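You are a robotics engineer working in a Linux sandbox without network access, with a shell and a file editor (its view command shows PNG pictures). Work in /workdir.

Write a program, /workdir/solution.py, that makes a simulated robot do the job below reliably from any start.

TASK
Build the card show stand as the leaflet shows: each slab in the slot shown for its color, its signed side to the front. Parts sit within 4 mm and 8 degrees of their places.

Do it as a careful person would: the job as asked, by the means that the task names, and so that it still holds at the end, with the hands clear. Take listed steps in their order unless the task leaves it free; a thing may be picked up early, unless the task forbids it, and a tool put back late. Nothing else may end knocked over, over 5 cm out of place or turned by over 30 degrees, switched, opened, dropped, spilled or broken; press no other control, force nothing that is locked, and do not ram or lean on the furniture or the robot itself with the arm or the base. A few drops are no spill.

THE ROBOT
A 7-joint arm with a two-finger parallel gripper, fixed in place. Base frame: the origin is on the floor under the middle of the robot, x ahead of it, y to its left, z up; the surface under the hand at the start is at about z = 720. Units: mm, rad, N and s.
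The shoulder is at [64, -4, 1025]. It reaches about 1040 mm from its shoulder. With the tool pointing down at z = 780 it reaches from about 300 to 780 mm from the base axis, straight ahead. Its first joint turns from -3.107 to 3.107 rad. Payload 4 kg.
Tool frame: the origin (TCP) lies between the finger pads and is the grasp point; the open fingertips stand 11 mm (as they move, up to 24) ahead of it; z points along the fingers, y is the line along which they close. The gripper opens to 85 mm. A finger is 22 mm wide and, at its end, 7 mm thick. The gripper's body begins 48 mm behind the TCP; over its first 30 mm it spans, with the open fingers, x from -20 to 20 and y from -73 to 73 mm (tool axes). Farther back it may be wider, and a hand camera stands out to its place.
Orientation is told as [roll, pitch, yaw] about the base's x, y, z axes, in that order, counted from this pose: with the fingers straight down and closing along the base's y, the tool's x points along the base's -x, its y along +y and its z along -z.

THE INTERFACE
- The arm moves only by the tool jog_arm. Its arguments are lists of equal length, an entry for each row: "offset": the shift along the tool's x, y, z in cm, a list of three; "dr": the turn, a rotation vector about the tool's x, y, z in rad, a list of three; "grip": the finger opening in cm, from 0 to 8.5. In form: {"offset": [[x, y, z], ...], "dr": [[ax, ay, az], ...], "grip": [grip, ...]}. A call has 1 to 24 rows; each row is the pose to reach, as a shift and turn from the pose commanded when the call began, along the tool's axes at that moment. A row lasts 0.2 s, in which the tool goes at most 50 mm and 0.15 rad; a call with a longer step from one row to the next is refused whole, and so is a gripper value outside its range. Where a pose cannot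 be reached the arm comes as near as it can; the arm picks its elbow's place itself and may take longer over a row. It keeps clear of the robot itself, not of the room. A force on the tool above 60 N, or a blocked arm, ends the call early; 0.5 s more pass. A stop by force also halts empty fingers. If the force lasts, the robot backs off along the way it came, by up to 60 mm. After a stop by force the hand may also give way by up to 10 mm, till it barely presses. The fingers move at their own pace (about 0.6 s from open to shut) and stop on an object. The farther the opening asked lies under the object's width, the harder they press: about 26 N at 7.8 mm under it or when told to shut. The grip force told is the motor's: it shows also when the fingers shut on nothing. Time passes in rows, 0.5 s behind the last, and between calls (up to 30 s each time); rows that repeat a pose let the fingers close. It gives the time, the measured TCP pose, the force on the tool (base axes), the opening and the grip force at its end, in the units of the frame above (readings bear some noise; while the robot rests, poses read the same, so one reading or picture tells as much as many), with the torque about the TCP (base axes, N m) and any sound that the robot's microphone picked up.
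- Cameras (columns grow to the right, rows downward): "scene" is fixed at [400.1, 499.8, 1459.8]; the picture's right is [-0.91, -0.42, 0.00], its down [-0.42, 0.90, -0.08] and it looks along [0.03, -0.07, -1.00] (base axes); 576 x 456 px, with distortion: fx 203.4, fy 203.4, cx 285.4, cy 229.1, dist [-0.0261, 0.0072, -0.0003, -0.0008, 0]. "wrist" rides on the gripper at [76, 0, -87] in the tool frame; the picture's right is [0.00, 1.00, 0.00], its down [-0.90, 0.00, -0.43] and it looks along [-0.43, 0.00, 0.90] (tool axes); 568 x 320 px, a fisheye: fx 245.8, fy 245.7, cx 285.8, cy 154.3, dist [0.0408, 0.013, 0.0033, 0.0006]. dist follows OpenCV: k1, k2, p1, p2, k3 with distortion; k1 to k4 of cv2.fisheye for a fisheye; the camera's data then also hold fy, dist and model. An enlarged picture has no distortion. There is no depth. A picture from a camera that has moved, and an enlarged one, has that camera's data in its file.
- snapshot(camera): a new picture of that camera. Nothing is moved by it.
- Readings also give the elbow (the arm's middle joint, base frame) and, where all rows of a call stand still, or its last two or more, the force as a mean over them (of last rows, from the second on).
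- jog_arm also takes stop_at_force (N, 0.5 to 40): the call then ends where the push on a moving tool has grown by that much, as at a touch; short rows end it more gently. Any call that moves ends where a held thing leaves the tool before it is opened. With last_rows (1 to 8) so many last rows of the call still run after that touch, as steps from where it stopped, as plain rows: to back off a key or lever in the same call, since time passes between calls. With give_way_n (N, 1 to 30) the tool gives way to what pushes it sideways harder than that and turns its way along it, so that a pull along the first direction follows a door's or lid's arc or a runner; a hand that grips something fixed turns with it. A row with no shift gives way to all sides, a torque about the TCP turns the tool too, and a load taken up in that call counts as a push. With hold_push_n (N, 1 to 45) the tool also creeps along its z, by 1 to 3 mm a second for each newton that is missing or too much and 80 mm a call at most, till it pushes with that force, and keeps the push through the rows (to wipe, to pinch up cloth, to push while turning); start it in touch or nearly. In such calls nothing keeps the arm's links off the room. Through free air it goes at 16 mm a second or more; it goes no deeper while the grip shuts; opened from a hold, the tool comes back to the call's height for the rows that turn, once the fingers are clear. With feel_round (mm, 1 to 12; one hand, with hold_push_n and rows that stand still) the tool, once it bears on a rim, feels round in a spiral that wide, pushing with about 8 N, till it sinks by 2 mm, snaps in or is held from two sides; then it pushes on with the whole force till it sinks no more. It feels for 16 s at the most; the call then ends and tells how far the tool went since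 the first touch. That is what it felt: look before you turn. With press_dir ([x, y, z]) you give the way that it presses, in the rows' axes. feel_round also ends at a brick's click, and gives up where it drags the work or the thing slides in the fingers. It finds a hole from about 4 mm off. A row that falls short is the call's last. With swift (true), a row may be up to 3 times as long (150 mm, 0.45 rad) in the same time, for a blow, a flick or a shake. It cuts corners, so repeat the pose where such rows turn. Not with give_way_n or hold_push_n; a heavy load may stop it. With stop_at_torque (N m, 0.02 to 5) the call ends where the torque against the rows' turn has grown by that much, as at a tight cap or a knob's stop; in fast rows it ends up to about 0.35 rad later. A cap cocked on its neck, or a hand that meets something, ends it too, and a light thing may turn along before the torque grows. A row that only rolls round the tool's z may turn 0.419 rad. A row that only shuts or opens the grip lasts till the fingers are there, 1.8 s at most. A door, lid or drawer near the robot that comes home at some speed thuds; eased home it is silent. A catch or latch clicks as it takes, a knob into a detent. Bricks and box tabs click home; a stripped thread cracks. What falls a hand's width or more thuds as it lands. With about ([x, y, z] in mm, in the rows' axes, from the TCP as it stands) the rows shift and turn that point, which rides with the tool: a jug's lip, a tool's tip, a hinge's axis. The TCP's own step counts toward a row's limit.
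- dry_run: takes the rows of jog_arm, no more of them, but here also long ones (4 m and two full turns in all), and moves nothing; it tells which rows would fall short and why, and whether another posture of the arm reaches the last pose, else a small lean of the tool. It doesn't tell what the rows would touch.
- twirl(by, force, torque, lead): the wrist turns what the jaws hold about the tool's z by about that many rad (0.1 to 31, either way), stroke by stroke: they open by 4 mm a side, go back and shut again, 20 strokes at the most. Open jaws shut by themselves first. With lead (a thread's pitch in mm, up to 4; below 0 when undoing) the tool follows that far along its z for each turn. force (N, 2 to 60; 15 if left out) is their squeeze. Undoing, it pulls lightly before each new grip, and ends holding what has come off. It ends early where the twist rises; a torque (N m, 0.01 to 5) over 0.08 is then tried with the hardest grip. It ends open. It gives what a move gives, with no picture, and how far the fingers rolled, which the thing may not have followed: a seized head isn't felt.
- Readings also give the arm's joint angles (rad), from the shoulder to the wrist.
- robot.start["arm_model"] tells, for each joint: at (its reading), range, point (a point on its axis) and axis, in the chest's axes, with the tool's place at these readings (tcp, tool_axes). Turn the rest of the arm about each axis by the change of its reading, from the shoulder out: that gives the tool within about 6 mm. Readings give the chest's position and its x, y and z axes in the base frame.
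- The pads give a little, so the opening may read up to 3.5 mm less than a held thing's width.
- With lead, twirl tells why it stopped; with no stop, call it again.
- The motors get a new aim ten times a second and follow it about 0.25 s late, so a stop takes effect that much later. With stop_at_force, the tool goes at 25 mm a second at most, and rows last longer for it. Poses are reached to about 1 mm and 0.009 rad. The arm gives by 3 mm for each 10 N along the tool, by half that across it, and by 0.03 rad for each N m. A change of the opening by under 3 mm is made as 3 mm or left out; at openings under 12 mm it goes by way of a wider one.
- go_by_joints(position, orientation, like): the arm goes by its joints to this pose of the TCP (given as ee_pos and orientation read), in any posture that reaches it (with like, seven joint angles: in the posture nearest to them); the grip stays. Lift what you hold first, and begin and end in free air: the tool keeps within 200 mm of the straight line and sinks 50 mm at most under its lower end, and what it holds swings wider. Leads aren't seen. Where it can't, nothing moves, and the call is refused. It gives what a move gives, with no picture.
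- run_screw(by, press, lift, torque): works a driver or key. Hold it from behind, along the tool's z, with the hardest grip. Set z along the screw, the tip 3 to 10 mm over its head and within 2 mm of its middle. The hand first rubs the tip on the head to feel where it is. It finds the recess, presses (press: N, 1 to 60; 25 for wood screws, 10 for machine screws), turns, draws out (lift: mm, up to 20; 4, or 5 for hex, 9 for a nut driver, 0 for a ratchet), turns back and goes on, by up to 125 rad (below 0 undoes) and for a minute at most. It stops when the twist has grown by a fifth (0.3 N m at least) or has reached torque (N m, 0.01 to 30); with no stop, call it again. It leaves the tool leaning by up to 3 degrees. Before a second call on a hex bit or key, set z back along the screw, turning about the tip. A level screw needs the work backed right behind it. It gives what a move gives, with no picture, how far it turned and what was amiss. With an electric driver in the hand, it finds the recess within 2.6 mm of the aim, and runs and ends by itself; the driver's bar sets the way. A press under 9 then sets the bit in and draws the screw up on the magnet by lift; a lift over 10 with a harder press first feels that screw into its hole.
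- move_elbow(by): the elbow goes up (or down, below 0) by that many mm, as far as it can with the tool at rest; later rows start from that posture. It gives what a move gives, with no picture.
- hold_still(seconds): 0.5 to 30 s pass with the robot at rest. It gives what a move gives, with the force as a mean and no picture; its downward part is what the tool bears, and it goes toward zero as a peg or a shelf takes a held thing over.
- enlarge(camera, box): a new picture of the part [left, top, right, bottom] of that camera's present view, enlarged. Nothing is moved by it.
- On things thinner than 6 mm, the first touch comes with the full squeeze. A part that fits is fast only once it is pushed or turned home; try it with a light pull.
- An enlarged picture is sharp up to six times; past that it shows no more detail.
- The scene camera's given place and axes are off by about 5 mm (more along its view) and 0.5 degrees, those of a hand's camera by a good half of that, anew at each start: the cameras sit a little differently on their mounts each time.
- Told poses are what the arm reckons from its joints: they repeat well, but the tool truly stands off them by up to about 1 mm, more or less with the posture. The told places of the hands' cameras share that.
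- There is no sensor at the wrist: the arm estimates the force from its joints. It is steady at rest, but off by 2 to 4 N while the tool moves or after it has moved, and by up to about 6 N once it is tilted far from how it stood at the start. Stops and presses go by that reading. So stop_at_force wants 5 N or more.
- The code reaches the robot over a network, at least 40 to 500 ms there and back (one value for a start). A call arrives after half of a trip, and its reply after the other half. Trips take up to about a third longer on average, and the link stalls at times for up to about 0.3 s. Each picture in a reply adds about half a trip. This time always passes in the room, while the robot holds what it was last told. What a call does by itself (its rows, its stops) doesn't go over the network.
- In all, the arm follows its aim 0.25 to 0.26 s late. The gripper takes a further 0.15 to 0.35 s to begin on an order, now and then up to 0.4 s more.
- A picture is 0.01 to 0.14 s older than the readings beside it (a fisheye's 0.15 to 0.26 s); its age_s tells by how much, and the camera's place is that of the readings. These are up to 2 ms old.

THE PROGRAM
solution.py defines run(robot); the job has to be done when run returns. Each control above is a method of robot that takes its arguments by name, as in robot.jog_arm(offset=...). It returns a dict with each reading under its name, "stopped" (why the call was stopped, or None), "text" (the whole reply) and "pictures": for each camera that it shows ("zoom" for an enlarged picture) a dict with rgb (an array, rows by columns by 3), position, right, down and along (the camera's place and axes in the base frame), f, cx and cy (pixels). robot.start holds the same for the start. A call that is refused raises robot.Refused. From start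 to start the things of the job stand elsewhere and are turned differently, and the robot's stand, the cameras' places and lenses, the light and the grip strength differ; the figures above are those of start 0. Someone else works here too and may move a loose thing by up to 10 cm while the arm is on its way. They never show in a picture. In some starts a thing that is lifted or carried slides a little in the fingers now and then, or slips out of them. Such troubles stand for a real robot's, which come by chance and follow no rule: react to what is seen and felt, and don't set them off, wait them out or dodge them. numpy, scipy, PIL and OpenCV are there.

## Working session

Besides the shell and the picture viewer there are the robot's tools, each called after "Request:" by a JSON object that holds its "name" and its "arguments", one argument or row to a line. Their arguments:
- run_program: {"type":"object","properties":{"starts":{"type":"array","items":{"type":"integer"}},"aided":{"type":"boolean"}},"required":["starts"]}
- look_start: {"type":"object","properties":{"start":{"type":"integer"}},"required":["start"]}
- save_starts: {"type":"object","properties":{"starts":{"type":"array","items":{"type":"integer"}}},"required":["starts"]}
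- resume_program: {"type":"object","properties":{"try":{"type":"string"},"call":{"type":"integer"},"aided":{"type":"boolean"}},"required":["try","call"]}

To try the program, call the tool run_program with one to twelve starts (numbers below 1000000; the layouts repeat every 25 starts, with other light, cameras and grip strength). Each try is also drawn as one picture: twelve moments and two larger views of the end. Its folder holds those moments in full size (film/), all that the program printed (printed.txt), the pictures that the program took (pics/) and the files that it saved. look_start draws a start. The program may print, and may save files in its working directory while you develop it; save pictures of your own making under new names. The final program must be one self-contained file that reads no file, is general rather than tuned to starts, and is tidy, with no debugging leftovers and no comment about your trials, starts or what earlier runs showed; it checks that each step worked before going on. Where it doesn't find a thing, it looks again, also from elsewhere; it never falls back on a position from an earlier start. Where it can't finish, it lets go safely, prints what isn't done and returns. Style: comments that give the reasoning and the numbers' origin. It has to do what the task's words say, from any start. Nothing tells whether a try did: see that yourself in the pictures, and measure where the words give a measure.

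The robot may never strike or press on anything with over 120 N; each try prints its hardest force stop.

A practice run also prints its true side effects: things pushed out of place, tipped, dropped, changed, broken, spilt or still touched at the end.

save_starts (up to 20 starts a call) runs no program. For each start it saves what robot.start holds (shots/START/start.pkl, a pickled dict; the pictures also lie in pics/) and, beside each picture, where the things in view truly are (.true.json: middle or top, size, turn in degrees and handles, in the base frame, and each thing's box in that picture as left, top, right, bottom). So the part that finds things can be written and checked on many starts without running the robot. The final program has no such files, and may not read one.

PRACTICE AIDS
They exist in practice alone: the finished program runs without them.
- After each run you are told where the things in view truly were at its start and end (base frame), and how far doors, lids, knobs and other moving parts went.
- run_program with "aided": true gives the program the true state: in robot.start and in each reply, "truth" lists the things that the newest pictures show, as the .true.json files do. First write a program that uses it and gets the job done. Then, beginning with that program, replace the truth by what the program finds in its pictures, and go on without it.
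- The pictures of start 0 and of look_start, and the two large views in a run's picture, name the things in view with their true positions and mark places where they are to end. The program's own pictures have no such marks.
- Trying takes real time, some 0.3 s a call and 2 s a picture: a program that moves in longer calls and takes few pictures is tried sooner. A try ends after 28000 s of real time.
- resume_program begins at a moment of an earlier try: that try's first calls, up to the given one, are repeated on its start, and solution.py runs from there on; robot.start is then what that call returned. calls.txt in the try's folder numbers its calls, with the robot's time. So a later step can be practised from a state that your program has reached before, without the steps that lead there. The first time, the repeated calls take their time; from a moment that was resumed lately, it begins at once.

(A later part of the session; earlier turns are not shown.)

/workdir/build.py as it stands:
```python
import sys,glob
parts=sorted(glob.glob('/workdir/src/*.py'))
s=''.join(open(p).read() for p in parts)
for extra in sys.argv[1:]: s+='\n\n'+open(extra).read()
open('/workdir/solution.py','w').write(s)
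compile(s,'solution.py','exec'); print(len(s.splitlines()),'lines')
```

Request:
{"name": "run_program", "arguments": {
  "starts": [225,227,229,231,233,235],
  "aided": true
}}

```text
start 225: the program ran to its end; ended at 1074 s after 551 calls; force stops 0; side effects: none; picture: runs/039_start225/film.png
truly, at the start (base frame, mm): display base middle [441.0, 252.0, 732.0], turned -41.0 degrees; short post middle [263.0, 536.0, 766.0], turned -52.0 degrees; short post middle [226.0, 583.0, 766.0], turned -52.0 degrees; slotted rail middle [139.0, 478.0, 751.0], turned -52.0 degrees; tall post middle [299.0, 488.0, 799.0], turned -52.0 degrees; tall post middle [189.0, 631.0, 799.0], turned -52.0 degrees; slotted rail middle [193.0, 520.0, 751.0], turned -52.0 degrees; autograph slab middle [635.0, -11.0, 794.0], turned -56.0 degrees; autograph slab middle [631.0, 111.0, 794.0], turned 124.0 degrees; autograph slab middle [581.0, -47.0, 794.0], turned 124.0 degrees; autograph slab middle [689.0, 25.0, 794.0], turned -56.0 degrees; autograph slab middle [523.0, 39.0, 794.0], turned -56.0 degrees; autograph slab middle [577.0, 75.0, 794.0], turned -56.0 degrees; sorting block middle [606.0, 32.0, 734.0], turned -56.0 degrees
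truly, at the end (base frame, mm): display base middle [441.0, 252.0, 732.0], turned -41.0 degrees; short post middle [363.0, 320.0, 770.0], turned 50.0 degrees; short post middle [518.0, 184.0, 770.0], turned -41.0 degrees; slotted rail middle [479.0, 296.0, 870.0], turned 139.0 degrees; tall post middle [401.0, 364.0, 803.0], turned -41.0 degrees; tall post middle [556.0, 228.0, 803.0], turned -131.0 degrees; slotted rail middle [441.0, 252.0, 805.0], turned 139.0 degrees; autograph slab middle [370.0, 238.0, 797.0], turned -41.0 degrees; autograph slab middle [436.0, 180.0, 797.0], turned -41.0 degrees; autograph slab middle [408.0, 281.0, 869.0], turned -41.0 degrees; autograph slab middle [474.0, 223.0, 869.0], turned -41.0 degrees; autograph slab middle [446.0, 325.0, 934.0], turned -41.0 degrees; autograph slab middle [512.0, 266.0, 934.0], turned -41.0 degrees
  922 #475 DROP yellow slab [627. 112. 964.]
  924 #476 TROUBLE in deliver injected drop sye:1.00 w 0.0 F [1.1, -0.7, 1.1] 
Trying again: injected drop.
The stand is built.
 1073 #551 done, real 1353 s, cpu 165 s

start 227: the program ran to its end; ended at 992 s after 616 calls; force stops 0; side effects: none; picture: runs/039_start227/film.png
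truly, at the start (base frame, mm): display base middle [431.0, 270.0, 732.0], turned 141.0 degrees; short post middle [318.0, 532.0, 766.0], turned -41.0 degrees; short post middle [273.0, 572.0, 766.0], turned -41.0 degrees; slotted rail middle [208.0, 452.0, 751.0], turned -41.0 degrees; tall post middle [363.0, 492.0, 799.0], turned -41.0 degrees; tall post middle [228.0, 611.0, 799.0], turned -41.0 degrees; slotted rail middle [253.0, 503.0, 751.0], turned -41.0 degrees; autograph slab middle [739.0, 6.0, 794.0], turned -41.0 degrees; autograph slab middle [703.0, 124.0, 794.0], turned 139.0 degrees; autograph slab middle [696.0, -43.0, 794.0], turned 139.0 degrees; autograph slab middle [782.0, 55.0, 794.0], turned -41.0 degrees; autograph slab middle [618.0, 26.0, 794.0], turned -41.0 degrees; autograph slab middle [661.0, 75.0, 794.0], turned -41.0 degrees; sorting block middle [700.0, 41.0, 734.0], turned -41.0 degrees
truly, at the end (base frame, mm): display base middle [431.0, 270.0, 732.0], turned 141.0 degrees; short post middle [511.0, 205.0, 770.0], turned -129.0 degrees; short post middle [351.0, 335.0, 770.0], turned -39.0 degrees; slotted rail middle [394.0, 225.0, 870.0], turned -39.0 degrees; tall post middle [474.0, 159.0, 803.0], turned 51.0 degrees; tall post middle [315.0, 290.0, 803.0], turned 51.0 degrees; slotted rail middle [431.0, 270.0, 805.0], turned 141.0 degrees; autograph slab middle [502.0, 286.0, 797.0], turned 141.0 degrees; autograph slab middle [433.0, 343.0, 797.0], turned 141.0 degrees; autograph slab middle [466.0, 241.0, 869.0], turned 141.0 degrees; autograph slab middle [397.0, 297.0, 869.0], turned 141.0 degrees; autograph slab middle [429.0, 197.0, 934.0], turned 141.0 degrees; autograph slab middle [360.0, 253.0, 934.0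], turned 141.0 degrees
  694 #451 DROP yellow slab [525. 299. 904.]
  695 #452 TROUBLE in deliver injected drop sye:1.00 w 0.0 F [-0.8, -0.5, -1.3] 
Trying again: injected drop.
The stand is built.
  992 #616 done, real 1367 s, cpu 201 s

start 229: the program ran to its end; ended at 971 s after 579 calls; force stops 0; side effects: none; picture: runs/039_start229/film.png
truly, at the start (base frame, mm): display base middle [515.0, 371.0, 732.0], turned 78.0 degrees; short post middle [347.0, 655.0, 766.0], turned -40.0 degrees; short post middle [301.0, 693.0, 766.0], turned -40.0 degrees; slotted rail middle [239.0, 572.0, 751.0], turned -40.0 degrees; tall post middle [393.0, 616.0, 799.0], turned -40.0 degrees; tall post middle [255.0, 731.0, 799.0], turned -40.0 degrees; slotted rail middle [282.0, 624.0, 751.0], turned -40.0 degrees; autograph slab middle [779.0, 87.0, 794.0], turned -41.0 degrees; autograph slab middle [743.0, 205.0, 794.0], turned 139.0 degrees; autograph slab middle [736.0, 38.0, 794.0], turned 139.0 degrees; autograph slab middle [821.0, 136.0, 794.0], turned -41.0 degrees; autograph slab middle [658.0, 107.0, 794.0], turned -41.0 degrees; autograph slab middle [700.0, 156.0, 794.0], turned -41.0 degrees; foam block middle [282.0, 623.0, 730.0], turned -40.0 degrees
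truly, at the end (base frame, mm): display base middle [515.0, 371.0, 732.0], turned 78.0 degrees; short post middle [494.0, 270.0, 770.0], turned -12.0 degrees; short post middle [536.0, 471.0, 770.0], turned 78.0 degrees; slotted rail middle [458.0, 383.0, 870.0], turned -102.0 degrees; tall post middle [437.0, 282.0, 803.0], turned -12.0 degrees; tall post middle [480.0, 484.0, 803.0], turned -12.0 degrees; slotted rail middle [515.0, 371.0, 805.0], turned -102.0 degrees; autograph slab middle [562.0, 316.0, 797.0], turned 78.0 degrees; autograph slab middle [580.0, 401.0, 797.0], turned 78.0 degrees; autograph slab middle [505.0, 327.0, 869.0], turned 78.0 degrees; autograph slab middle [524.0, 415.0, 869.0], turned 78.0 degrees; autograph slab middle [449.0, 339.0, 934.0], turned 78.0 degrees; autograph slab middle [468.0, 425.0, 934.0], turned 78.0 degrees
  738 #454 DROP yellow slab [581. 402. 891.]
  739 #455 TROUBLE in deliver injected drop sye:1.00 w 0.0 F [0.5, 0.8, 0.5] 
Trying again: injected drop.
The stand is built.
  970 #579 done, real 1283 s, cpu 167 s

start 231: the program ran to its end; ended at 930 s after 557 calls; force stops 0; side effects: none; picture: runs/039_start231/film.png
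truly, at the start (base frame, mm): display base middle [442.0, 325.0, 732.0], turned 138.0 degrees; short post middle [304.0, 631.0, 766.0], turned -32.0 degrees; short post middle [253.0, 662.0, 766.0], turned -32.0 degrees; slotted rail middle [208.0, 534.0, 751.0], turned -32.0 degrees; tall post middle [355.0, 599.0, 799.0], turned -32.0 degrees; tall post middle [202.0, 694.0, 799.0], turned -32.0 degrees; slotted rail middle [244.0, 591.0, 751.0], turned -32.0 degrees; autograph slab middle [688.0, 76.0, 794.0], turned -68.0 degrees; autograph slab middle [708.0, 197.0, 794.0], turned 112.0 degrees; autograph slab middle [628.0, 51.0, 794.0], turned 112.0 degrees; autograph slab middle [748.0, 101.0, 794.0], turned -68.0 degrees; autograph slab middle [588.0, 147.0, 794.0], turned -68.0 degrees; autograph slab middle [648.0, 172.0, 794.0], turned -68.0 degrees; foam block middle [244.0, 591.0, 730.0], turned -32.0 degrees
truly, at the end (base frame, mm): display base middle [442.0, 326.0, 732.0], turned 138.0 degrees; short post middle [519.0, 257.0, 770.0], turned 48.0 degrees; short post middle [365.0, 394.0, 770.0], turned 48.0 degrees; slotted rail middle [403.0, 282.0, 870.0], turned -42.0 degrees; tall post middle [481.0, 214.0, 803.0], turned 48.0 degrees; tall post middle [326.0, 350.0, 803.0], turned 48.0 degrees; slotted rail middle [442.0, 325.0, 805.0], turned 138.0 degrees; autograph slab middle [513.0, 339.0, 797.0], turned 138.0 degrees; autograph slab middle [447.0, 398.0, 797.0], turned 138.0 degrees; autograph slab middle [475.0, 296.0, 869.0], turned 138.0 degrees; autograph slab middle [409.0, 354.0, 869.0], turned 138.0 degrees; autograph slab middle [436.0, 253.0, 934.0], turned 138.0 degrees; autograph slab middle [370.0, 312.0, 934.0],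 turned 138.0 degrees
  499 #328 DROP green slab [613.  92. 855.]
  501 #329 TROUBLE in deliver injected drop sgr:0.98 w 0.0 F [-0.1, -0.8, 2.0] 
Trying again: injected drop.
The stand is built.
  929 #557 done, real 1321 s, cpu 205 s

start 233: the program ran to its end; ended at 1496 s after 865 calls; force stops 0; side effects: none; picture: runs/039_start233/film.png
truly, at the start (base frame, mm): display base middle [445.0, 320.0, 732.0], turned -147.0 degrees; short post middle [274.0, 600.0, 766.0], turned -49.0 degrees; short post middle [235.0, 646.0, 766.0], turned -49.0 degrees; slotted rail middle [153.0, 536.0, 751.0], turned -49.0 degrees; tall post middle [313.0, 555.0, 799.0], turned -49.0 degrees; tall post middle [196.0, 691.0, 799.0], turned -49.0 degrees; slotted rail middle [205.0, 581.0, 751.0], turned -49.0 degrees; autograph slab middle [677.0, 37.0, 794.0], turned -42.0 degrees; autograph slab middle [642.0, 154.0, 794.0], turned 138.0 degrees; autograph slab middle [633.0, -12.0, 794.0], turned 138.0 degrees; autograph slab middle [720.0, 85.0, 794.0], turned -42.0 degrees; autograph slab middle [556.0, 57.0, 794.0], turned -42.0 degrees; autograph slab middle [599.0, 105.0, 794.0], turned -42.0 degrees; foam block middle [204.0, 580.0, 730.0], turned -49.0 degrees
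truly, at the end (base frame, mm): display base middle [445.0, 320.0, 732.0], turned -147.0 degrees; short post middle [531.0, 376.0, 770.0], turned 123.0 degrees; short post middle [359.0, 264.0, 770.0], turned -147.0 degrees; slotted rail middle [477.0, 272.0, 870.0], turned 34.0 degrees; tall post middle [563.0, 328.0, 803.0], turned 123.0 degrees; tall post middle [391.0, 215.0, 803.0], turned 123.0 degrees; slotted rail middle [445.0, 320.0, 805.0], turned -147.0 degrees; autograph slab middle [451.0, 393.0, 797.0], turned -147.0 degrees; autograph slab middle [377.0, 344.0, 797.0], turned -147.0 degrees; autograph slab middle [482.0, 344.0, 869.0], turned -147.0 degrees; autograph slab middle [409.0, 295.0, 869.0], turned -147.0 degrees; autograph slab middle [515.0, 296.0, 934.0], turned -146.0 degrees; autograph slab middle [441.0, 248.0, 934.0], turned -146.0 degrees
  181 #115 TROUBLE in see_loose the top rail is not where it was rwa:0.29 w 50.0 F [1.0, 0.4, 4.7] 
Trying again: the top rail is not where it was.
  212 #139   no grip top rail cpu 18
  259 #146 TROUBLE in pick the top rail could not be gripped where it was  w 0.0 F [-0.3, 0.3, 3.2] 
Trying again: the top rail could not be gripped where it was.
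  772 #493 DROP yellow slab [ 593.  211. 1039.]
  774 #494 TROUBLE in deliver injected drop sye:1.00 w 0.0 F [-0.2, 0.6, 1.0] 
Trying again: injected drop.
  989 #566 TROUBLE in pick the fingers met something on the way to the yellow slab sye:0.93 w 25.9 F [-0.3, 1.7, 0.5] 
Trying again: the fingers met something on the way to the yellow slab.
The stand is built.
 1496 #865 done, real 2098 s, cpu 457 s

start 235: the program ran to its end; ended at 1248 s after 695 calls; force stops 0; side effects: none; picture: runs/039_start235/film.png
truly, at the start (base frame, mm): display base middle [437.0, 305.0, 732.0], turned -42.0 degrees; short post middle [273.0, 591.0, 766.0], turned -48.0 degrees; short post middle [233.0, 636.0, 766.0], turned -48.0 degrees; slotted rail middle [154.0, 524.0, 751.0], turned -48.0 degrees; tall post middle [313.0, 546.0, 799.0], turned -48.0 degrees; tall post middle [193.0, 680.0, 799.0], turned -48.0 degrees; slotted rail middle [204.0, 570.0, 751.0], turned -48.0 degrees; autograph slab middle [685.0, 60.0, 794.0], turned -39.0 degrees; autograph slab middle [646.0, 177.0, 794.0], turned 141.0 degrees; autograph slab middle [644.0, 10.0, 794.0], turned 141.0 degrees; autograph slab middle [726.0, 111.0, 794.0], turned -39.0 degrees; autograph slab middle [563.0, 76.0, 794.0], turned -39.0 degrees; autograph slab middle [605.0, 127.0, 794.0], turned -39.0 degrees; foam block middle [204.0, 569.0, 730.0], turned -48.0 degrees
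truly, at the end (base frame, mm): display base middle [437.0, 305.0, 732.0], turned -42.0 degrees; short post middle [360.0, 374.0, 770.0], turned -132.0 degrees; short post middle [514.0, 237.0, 770.0], turned -42.0 degrees; slotted rail middle [476.0, 348.0, 870.0], turned 138.0 degrees; tall post middle [399.0, 417.0, 803.0], turned -42.0 degrees; tall post middle [553.0, 280.0, 803.0], turned -133.0 degrees; slotted rail middle [438.0, 306.0, 805.0], turned 138.0 degrees; autograph slab middle [366.0, 292.0, 797.0], turned -42.0 degrees; autograph slab middle [432.0, 233.0, 797.0], turned -42.0 degrees; autograph slab middle [405.0, 335.0, 869.0], turned -42.0 degrees; autograph slab middle [471.0, 276.0, 869.0], turned -42.0 degrees; autograph slab middle [443.0, 377.0, 934.0], turned -42.0 degrees; autograph slab middle [509.0, 319.0, 934.0], turned -42.0 degrees
  510 #327 DROP purple slab [ 566.  229. 1026.]
  511 #328 TROUBLE in deliver injected drop spu:1.00 w 0.0 F [-2.3, -0.6, 0.6] 
Trying again: injected drop.
  621 #371   no grip purple slab cpu 5
  653 #380 TROUBLE in pick the purple slab could not be gripped where it was  w 0.0 F [-1.7, -1.3, -1.5] 
Trying again: the purple slab could not be gripped where it was.
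The stand is built.
 1248 #695 done, real 1663 s, cpu 303 s
```

```bash
cd /workdir; cp -r src src_v9; python3 build.py; awk 'length>110' solution.py; grep -n -i "trial\|start [0-9]\|earlier run\|debug\|truth\|open(\|pickle\|imwrite\|TODO\|tuned" solution.py; python3 -m pyflakes solution.py 2>&1 | head; sed -n 1,30p solution.py; grep -c "carry to rack\|carry to foam" runs/039*/trace.txt; md5sum solution.py
```

```text
2512 lines
python3.13: No module named pyflakes
"""Builds the card show stand from its kit, in the order of the leaflet.

Every part is a small box model. The models are laid over the cameras' pictures
to find the parts, to see how they sit in the fingers and to check them once they
are in place; the same boxes tell whether a grasp or a path is clear.
Units are mm, rad and N. A pose is a 4 x 4 matrix.
"""
import collections
import functools
import itertools
import re

import cv2
import numpy as np
from scipy.ndimage import gaussian_filter1d, map_coordinates
from scipy.spatial.transform import Rotation

# ----------------------------------------------------------------------------
# Poses
# ----------------------------------------------------------------------------
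X, Y, Z = np.eye(3)
inv = np.linalg.inv
norm = np.linalg.norm


def frame(at=(0, 0, 0), turn=(0, 0, 0)):
    """The pose with this origin and this rotation vector."""
    pose = np.eye(4)
    pose[:3, :3] = Rotation.from_rotvec(np.array(turn, float)).as_matrix()
    pose[:3, 3] = at
runs/039_start225/trace.txt:0
runs/039_start227/trace.txt:2
runs/039_start229/trace.txt:1
runs/039_start231/trace.txt:1
runs/039_start233/trace.txt:3
runs/039_start235/trace.txt:2
ea673ba1b7c9d5a0bd151d1e50c2b2d4  solution.py
```

```bash
cd /workdir; cat src/d_motion.py
```

```text
# ----------------------------------------------------------------------------
# What the arm can reach, and paths
# ----------------------------------------------------------------------------
SHOULDER = np.array([60.0, 0.0, 1025.0])      # these four follow from the arm's model
UPPER_ARM, FOREARM, WRIST = 421.0, 314.0, 309.0
DOWN = frame(turn=Y * np.pi)                  # the tool at orientation [0, 0, 0]
HIGH = 1080.0                                 # over the finished stand (1002), with 50 mm to sink


class Trouble(Exception):
    """A step has not worked out. The part is then looked for and tried anew."""


def tool_at(at, yaw=0.0, tilt=0.0):
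    """The tool pointing down with its camera opposite the heading `yaw`.

    The tilt is about the closing line; above 0 the camera looks more steeply down.
    """
    return frame(at, Z * yaw) @ DOWN @ frame(turn=Y * tilt)


def elbow_for(tool):
    """The elbow's highest place for this pose of the tool, its axis, and the wrist's place."""
    way = put(tool, -Z * WRIST) - SHOULDER
    cosine = (UPPER_ARM ** 2 + way @ way - FOREARM ** 2) / (2 * UPPER_ARM * norm(way))
    lift, axis = np.arccos(np.clip(cosine, -1, 1)), unit(np.cross(Z, way))
    upper_arm = UPPER_ARM * (np.cos(lift) * unit(way) + np.sin(lift) * np.cross(unit(way), axis))
    return SHOULDER + upper_arm, axis, SHOULDER + way


def posture(tool):
    """With the elbow up: shoulder to wrist in mm, the wrist's bend, and joints 7 and 5."""
    elbow, elbow_axis, wrist = elbow_for(tool)
    far, forearm = norm(wrist - SHOULDER), unit(wrist - elbow)
    # The wrist bends backward rather than turn round.
    hinge = np.cross(forearm, tool[:3, 2])
    hinge *= 1 if hinge @ elbow_axis > 0 else -1
    return (far, np.arccos(forearm @ tool[:3, 2]), wrap(heading(hinge @ tool[:3, :3]) + np.pi / 2),
            np.arctan2(hinge @ np.cross(elbow_axis, forearm), hinge @ elbow_axis))


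def excess(tool):
    """Below 0 the pose is in easy reach; at 1 the arm is stretched or its wrist bent right in.

    The wrist reaches 735 mm and bends by 2.04 rad.
    """
    far, bend = posture(tool)[:2]
    return max((far - 718) / 10, (bend - 1.9) / 0.07)


def reachable(tool):
    """The elbow folds to 243 mm, and the last joint ends at 3.05 rad."""
    far, _, roll, _ = posture(tool)
    return excess(tool) <= 1 and far > 270 and abs(roll) < 3.02


def within_reach(tool, tip, allowed):
    """The pose, leaned toward the robot about the tip (tool axes) till its excess is allowed."""
    if excess(tool) <= allowed:
        return tool
    about = put(tool, tip)
    axis = unit(np.cross(about - SHOULDER, put(tool, -Z * WRIST) - SHOULDER))
    low, high = 0.0, 1.0
    for _ in range(10):
        lean = (low + high) / 2
        low, high = (lean, high) if excess(turned(tool, axis * lean, about)) > allowed else (low, lean)
    return turned(tool, axis * high, about)


def straight(tool, tip, shift):
    """The way from a pose on which the tip makes this shift, as a function of 0 to 1."""
    allowed = max(excess(tool), 0)
    return lambda share: within_reach(shifted(tool, shift * share), tip, allowed)


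def column(tool, tip, rise):
    return straight(tool, tip, Z * rise)


def stretch(way, start, end):
    return lambda share: way(start + (end - start) * share)


def swing(a, b, tip, joints):
    """The way from a to b on an arc round the robot, as a function of 0 to 1.

    The hand turns that way round on which the last joint does not meet its stop.
    """
    def numbers(tool):
        lean = np.cross(-Z, tool[:3, 2])
        lean = unit(lean) * np.arctan2(norm(lean), -tool[2, 2])
        x, y, z = put(tool, tip) - SHOULDER
        yaw = heading(-(frame(turn=-lean) @ tool)[:3, 0])
        return np.array([np.hypot(x, y), np.arctan2(y, x), z, yaw, *lean])

    first, change = numbers(a), numbers(b) - numbers(a)
    # Joints 5 and 7 together twist the hand, and joint 3 takes over some of it.
    now = joints[6] + joints[4] + 0.5 * joints[2]
    now += wrap(sum(posture(a)[2:]) - now)
    expected = sum(posture(b)[2:]) - now + change[1]
    change[3] = expected + wrap(change[3] - expected)
    allowed = max(excess(a), excess(b), 0)

    def way(share):
        radius, bearing, z, yaw, *lean = first + change * share
        at = SHOULDER + [radius * np.cos(bearing), radius * np.sin(bearing), z]
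        return within_reach(frame(at, lean) @ tool_at((0, 0, 0), yaw) @ frame(-tip), tip, allowed)
    return way


def line(a, b):
    return lambda share: between(a, b, share)


def stride(a, b, shift, turn):
    """The step from a to b as a multiple of the allowed shift or turn."""
    step = inv(a) @ b
    return max(norm(step[:3, 3]) / shift, norm(turn_of(step)) / turn)


def samples(way, shift=10.0, turn=0.06, eased=False):
    """Poses along a way, no farther apart than this. Eased, they start and end slowly."""
    count = max(1, int(np.ceil(stride(way(0), way(1), shift, turn))))
    while True:
        shares = np.linspace(0, 1, count + 1)
        if eased:
            speed = np.minimum(1, np.minimum(np.arange(count) + 1, count - np.arange(count)) / 2.5)
            shares = np.r_[0, np.cumsum(speed)] / speed.sum()
        poses = [way(share) for share in shares]
        worst = max(stride(p, q, shift, turn) for p, q in zip(poses, poses[1:]))
        if worst <= 1:
            return poses
        if count > 400:
            raise Trouble("no smooth path")
        count = int(count * min(worst, 2)) + 1


def route(start, goal, moving, tip, room, joints):
    """Up, across and down, at the lowest height that passes everything by 25 mm."""
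    heights = np.array([put(pose, tip)[2] for pose in (start, goal)])
    height = heights.max()
    margin = 25.0
    while height < 1300:
        up, down = column(start, tip, height - heights[0]), column(goal, tip, height - heights[1])
        across = swing(up(1), down(1), tip, joints)
        if all(moving.at(pose).gap(room, margin) >= margin for pose in samples(across, 25, 0.15)):
            return [up, across, stretch(down, 1, 0)]
        height += 15
    raise Trouble("no clear path")


# ----------------------------------------------------------------------------
# The arm
# ----------------------------------------------------------------------------
class Arm:
    """Moves the tool. Rows count from the pose last commanded, so that pose is kept here."""

    def __init__(self, robot):
        self.robot = robot
        self.read(robot.start)
        self.aim, self.opening = self.pose, min(self.width, FULL_OPEN)
        camera = robot.start["pictures"]["wrist"]
        axes = np.array([camera["right"], camera["down"], camera["along"]], float).T
        self.mount = inv(self.pose) @ frame(camera["position"], Rotation.from_matrix(axes).as_rotvec())
        self.gain, self.model, self.stuck = None, robot.start["arm_model"], False

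    def read(self, reply):
        turn = Rotation.from_euler("xyz", reply["orientation"]).as_rotvec()
        self.pose = frame(reply["ee_pos"], turn) @ DOWN
        self.width, self.force = reply["width"], np.array(reply["force"], float)
        self.joints, self.elbow = reply["joint angles"], reply["elbow"]
        self.stopped, self.fell_short = reply["stopped"], "out of reach" in reply["text"]

    def call(self, control, **arguments):
        try:
            return getattr(self.robot, control)(**arguments)
        except self.robot.Refused as refusal:
            raise Trouble(f"{control} was refused ({refusal})") from refusal

    def rows(self, poses):
        steps, turns = inv(self.aim) @ np.array(poses), [0 * Z]
        for turn in map(turn_of, steps):
            # Past half a turn, the rotation vector has to grow on rather than flip.
            turns.append(min(turn, turn - 2 * np.pi * unit(turn), key=lambda t: norm(t - turns[-1])))
        return {"offset": (steps[:, :3, 3] / 10).tolist(), "dr": np.array(turns[1:]).tolist(),
                "grip": [self.opening / 10] * len(steps)}

    def can_go(self, *ways):
        """Asks the robot whether it can follow the ways from its present posture.

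        A forearm that has turned over (joint 5) leaves the wrist little room, so that never does.
        """
        if self.stuck or abs(self.joints[4]) > 2.2:
            return False
        poses = [pose for way in ways for pose in samples(way, 60.0, 0.3)[1:]]
        try:
            reply = self.call("dry_run", **self.rows(poses[::-(1 + len(poses) // 24)][::-1]))
        except Trouble:
            return False
        return not re.search(r"row \d", str(reply.get("would fall short")))

    def follow(self, poses, rest=2, **options):
        """Runs through the poses and rests at the last. False if the call was cut short."""
        poses = list(poses) + [poses[-1]] * rest
        # At most 20 rows, so that no call turns by more than half a turn.
        for part in np.array_split(np.array(poses), 1 + (len(poses) - 1) // 20):
            rows = self.rows(part)
            self.read(self.call("jog_arm", **rows, **options))
            turning = norm(rows["dr"], axis=1).max() > 0.004
            self.aim = part[-1]
            if self.stopped or stride(self.aim, self.pose, 6.0, 0.035) > (1 if self.fell_short else 4):
                self.aim = self.pose if turning else shifted(self.aim, (self.pose - self.aim)[:3, 3])
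                if "left the tool" in (self.stopped or ""):
                    raise Trouble("the part slipped out of the fingers")
                return False
        return True

    def go(self, *ways):
        """Follows the ways through free air, at 200 mm/s at most."""
        poses = [self.aim] + [pose for way in ways if stride(way(0), way(1), 0.02, 1e-4) > 1
                              for pose in samples(way, 40.0, 0.14, eased=True)[1:]]
        if len(poses) == 1:
            return
        if self.follow(poses[1:]):
            # Poses are reached to 1 mm and 0.009 rad. If this one is not, then some stop has
            # left the robot with another commanded pose than the one kept here.
            if stride(self.aim, self.pose, 3.0, 0.012) > 1:
                self.aim = self.pose
                self.follow(samples(line(self.aim, poses[-1]))[1:])
            return
        why, self.stuck = self.stopped or "out of reach", not self.stopped
        if self.stuck:
            # From a joint's stop, the one sure way is back.
            passed = poses[:1 + np.argmin([stride(pose, self.pose, 40.0, 0.14) for pose in poses])]
            self.follow(samples(line(self.aim, passed[-1]), 40.0, 0.14) + passed[::-1])
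        raise Trouble(f"a move was cut short ({why})")

    def raise_elbow(self):
        """As the hand turns, the elbow swings out and sinks, toward the things on the table."""
        sunk = elbow_for(self.aim)[0][2] - self.elbow[2]
        if sunk > 40:
            self.read(self.call("move_elbow", by=float(min(sunk - 10, 400))))

    def tool_for(self, joints):
        """The tool's pose at these joint angles, by the arm's model."""
        model = self.model
        tool = frame(model["tcp"], Rotation.from_matrix(np.transpose(model["tool_axes"])).as_rotvec())
        for angle, at, axis, point in list(zip(joints, model["at"], model["axis"], model["point"]))[::-1]:
            tool = turned(tool, np.multiply(axis, angle - at), point)
        return shifted(tool, SHOULDER * Z)

    def by_joints(self, joints, tool=None, halvings=3):
        """Takes up a posture. Where the robot finds no way there, it goes in two halves."""
        tool = self.tool_for(joints) if tool is None else tool
        angles = Rotation.from_matrix((tool @ inv(DOWN))[:3, :3]).as_euler("xyz")
        try:
            self.read(self.call("go_by_joints", position=tool[:3, 3].tolist(), orientation=angles.tolist(),
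                                like=[float(angle) for angle in joints]))
        except Trouble:
            if not halvings:
                raise
            self.by_joints(np.add(joints, self.joints) / 2, None, halvings - 1)
            self.by_joints(joints, tool, halvings - 1)
        self.aim = self.pose

    def untwist(self, tip):
        """Takes up the plain posture, with the elbow up and the tool down, high over the table.

        The forearm and the hand turn back while the wrist is straight, so that nothing swings wide.
        """
        rise = max(HIGH - put(self.aim, tip)[2], 0)
        self.follow(samples(column(self.aim, tip, rise), 30.0, 0.1))
        bearing, (*_, forearm, bend, roll) = heading(self.aim[:3, 3]), self.joints
        straightened = np.array([bearing, 0, 0, 2, forearm, np.copysign(0.15, bend), roll])
        for joints in ((straightened + self.joints) / 2, straightened, straightened * [1, 1, 1, 1, 0, 1, 0]):
            self.by_joints(joints)
        plain = tool_at((380 * np.cos(bearing), 380 * np.sin(bearing), HIGH), bearing + np.pi) @ frame(-tip)
        self.by_joints([bearing, 0.1, 0, 1.5, 0, 1.5, 0], plain)
        self.stuck = False

    def feel(self, way, force, step=5.0):
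        """Follows a way slowly. False if it met that much force.

        The reading is off by up to 6 N. So 7 N is the lightest touch that can be felt,
        10 to 12 N guard a move that should touch nothing, 18 to 25 N one that may rub.
        """
        return self.follow(samples(way, step, 0.03)[1:], rest=1, stop_at_force=force)

    def settle(self, tip, at):
        """Brings the tip (tool axes) onto a point, by shifts alone.

        The wrist's joints stick by up to 0.005 rad, so small turns would not be followed.
        """
        for _ in range(3):
            miss = at - put(self.pose, tip)
            if norm(miss[:2]) < 0.25 and abs(miss[2]) < 0.6:
                break
            self.follow([shifted(self.aim, miss * 0.9)], rest=1)

    def grip(self, opening):
        self.opening = float(np.clip(opening, 0, FULL_OPEN))
        self.follow([self.aim], rest=1)

    def look(self, points=None, box=None):
        """An enlarged picture from the hand camera: of a box, or of these points."""
        if box is None:
            seen = put(inv(self.pose @ self.mount), points)
            off = np.hypot(seen[:, 0], seen[:, 1])[:, None] + 1e-9
            pixels = seen[:, :2] / off * np.arctan2(off, seen[:, 2:]) * 250 + [286, 154]
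            # Beyond this frame an enlargement is stretched too much to be of use.
            pixels = np.clip(pixels, [110, 8], [460, 312])
            low, high = pixels.min(0) - 8, pixels.max(0) + 8
            size = np.clip((high - low).max(), 90, 318)
            low = np.clip((low + high - size) / 2, 0, np.array([567, 319]) - size)
            box = [*low, *(low + size)]
        picture = self.call("enlarge", camera="wrist", box=[int(v) for v in box])["pictures"]["zoom"]
        return View(picture, self.mount, self.pose, self.width, self.gain)
```

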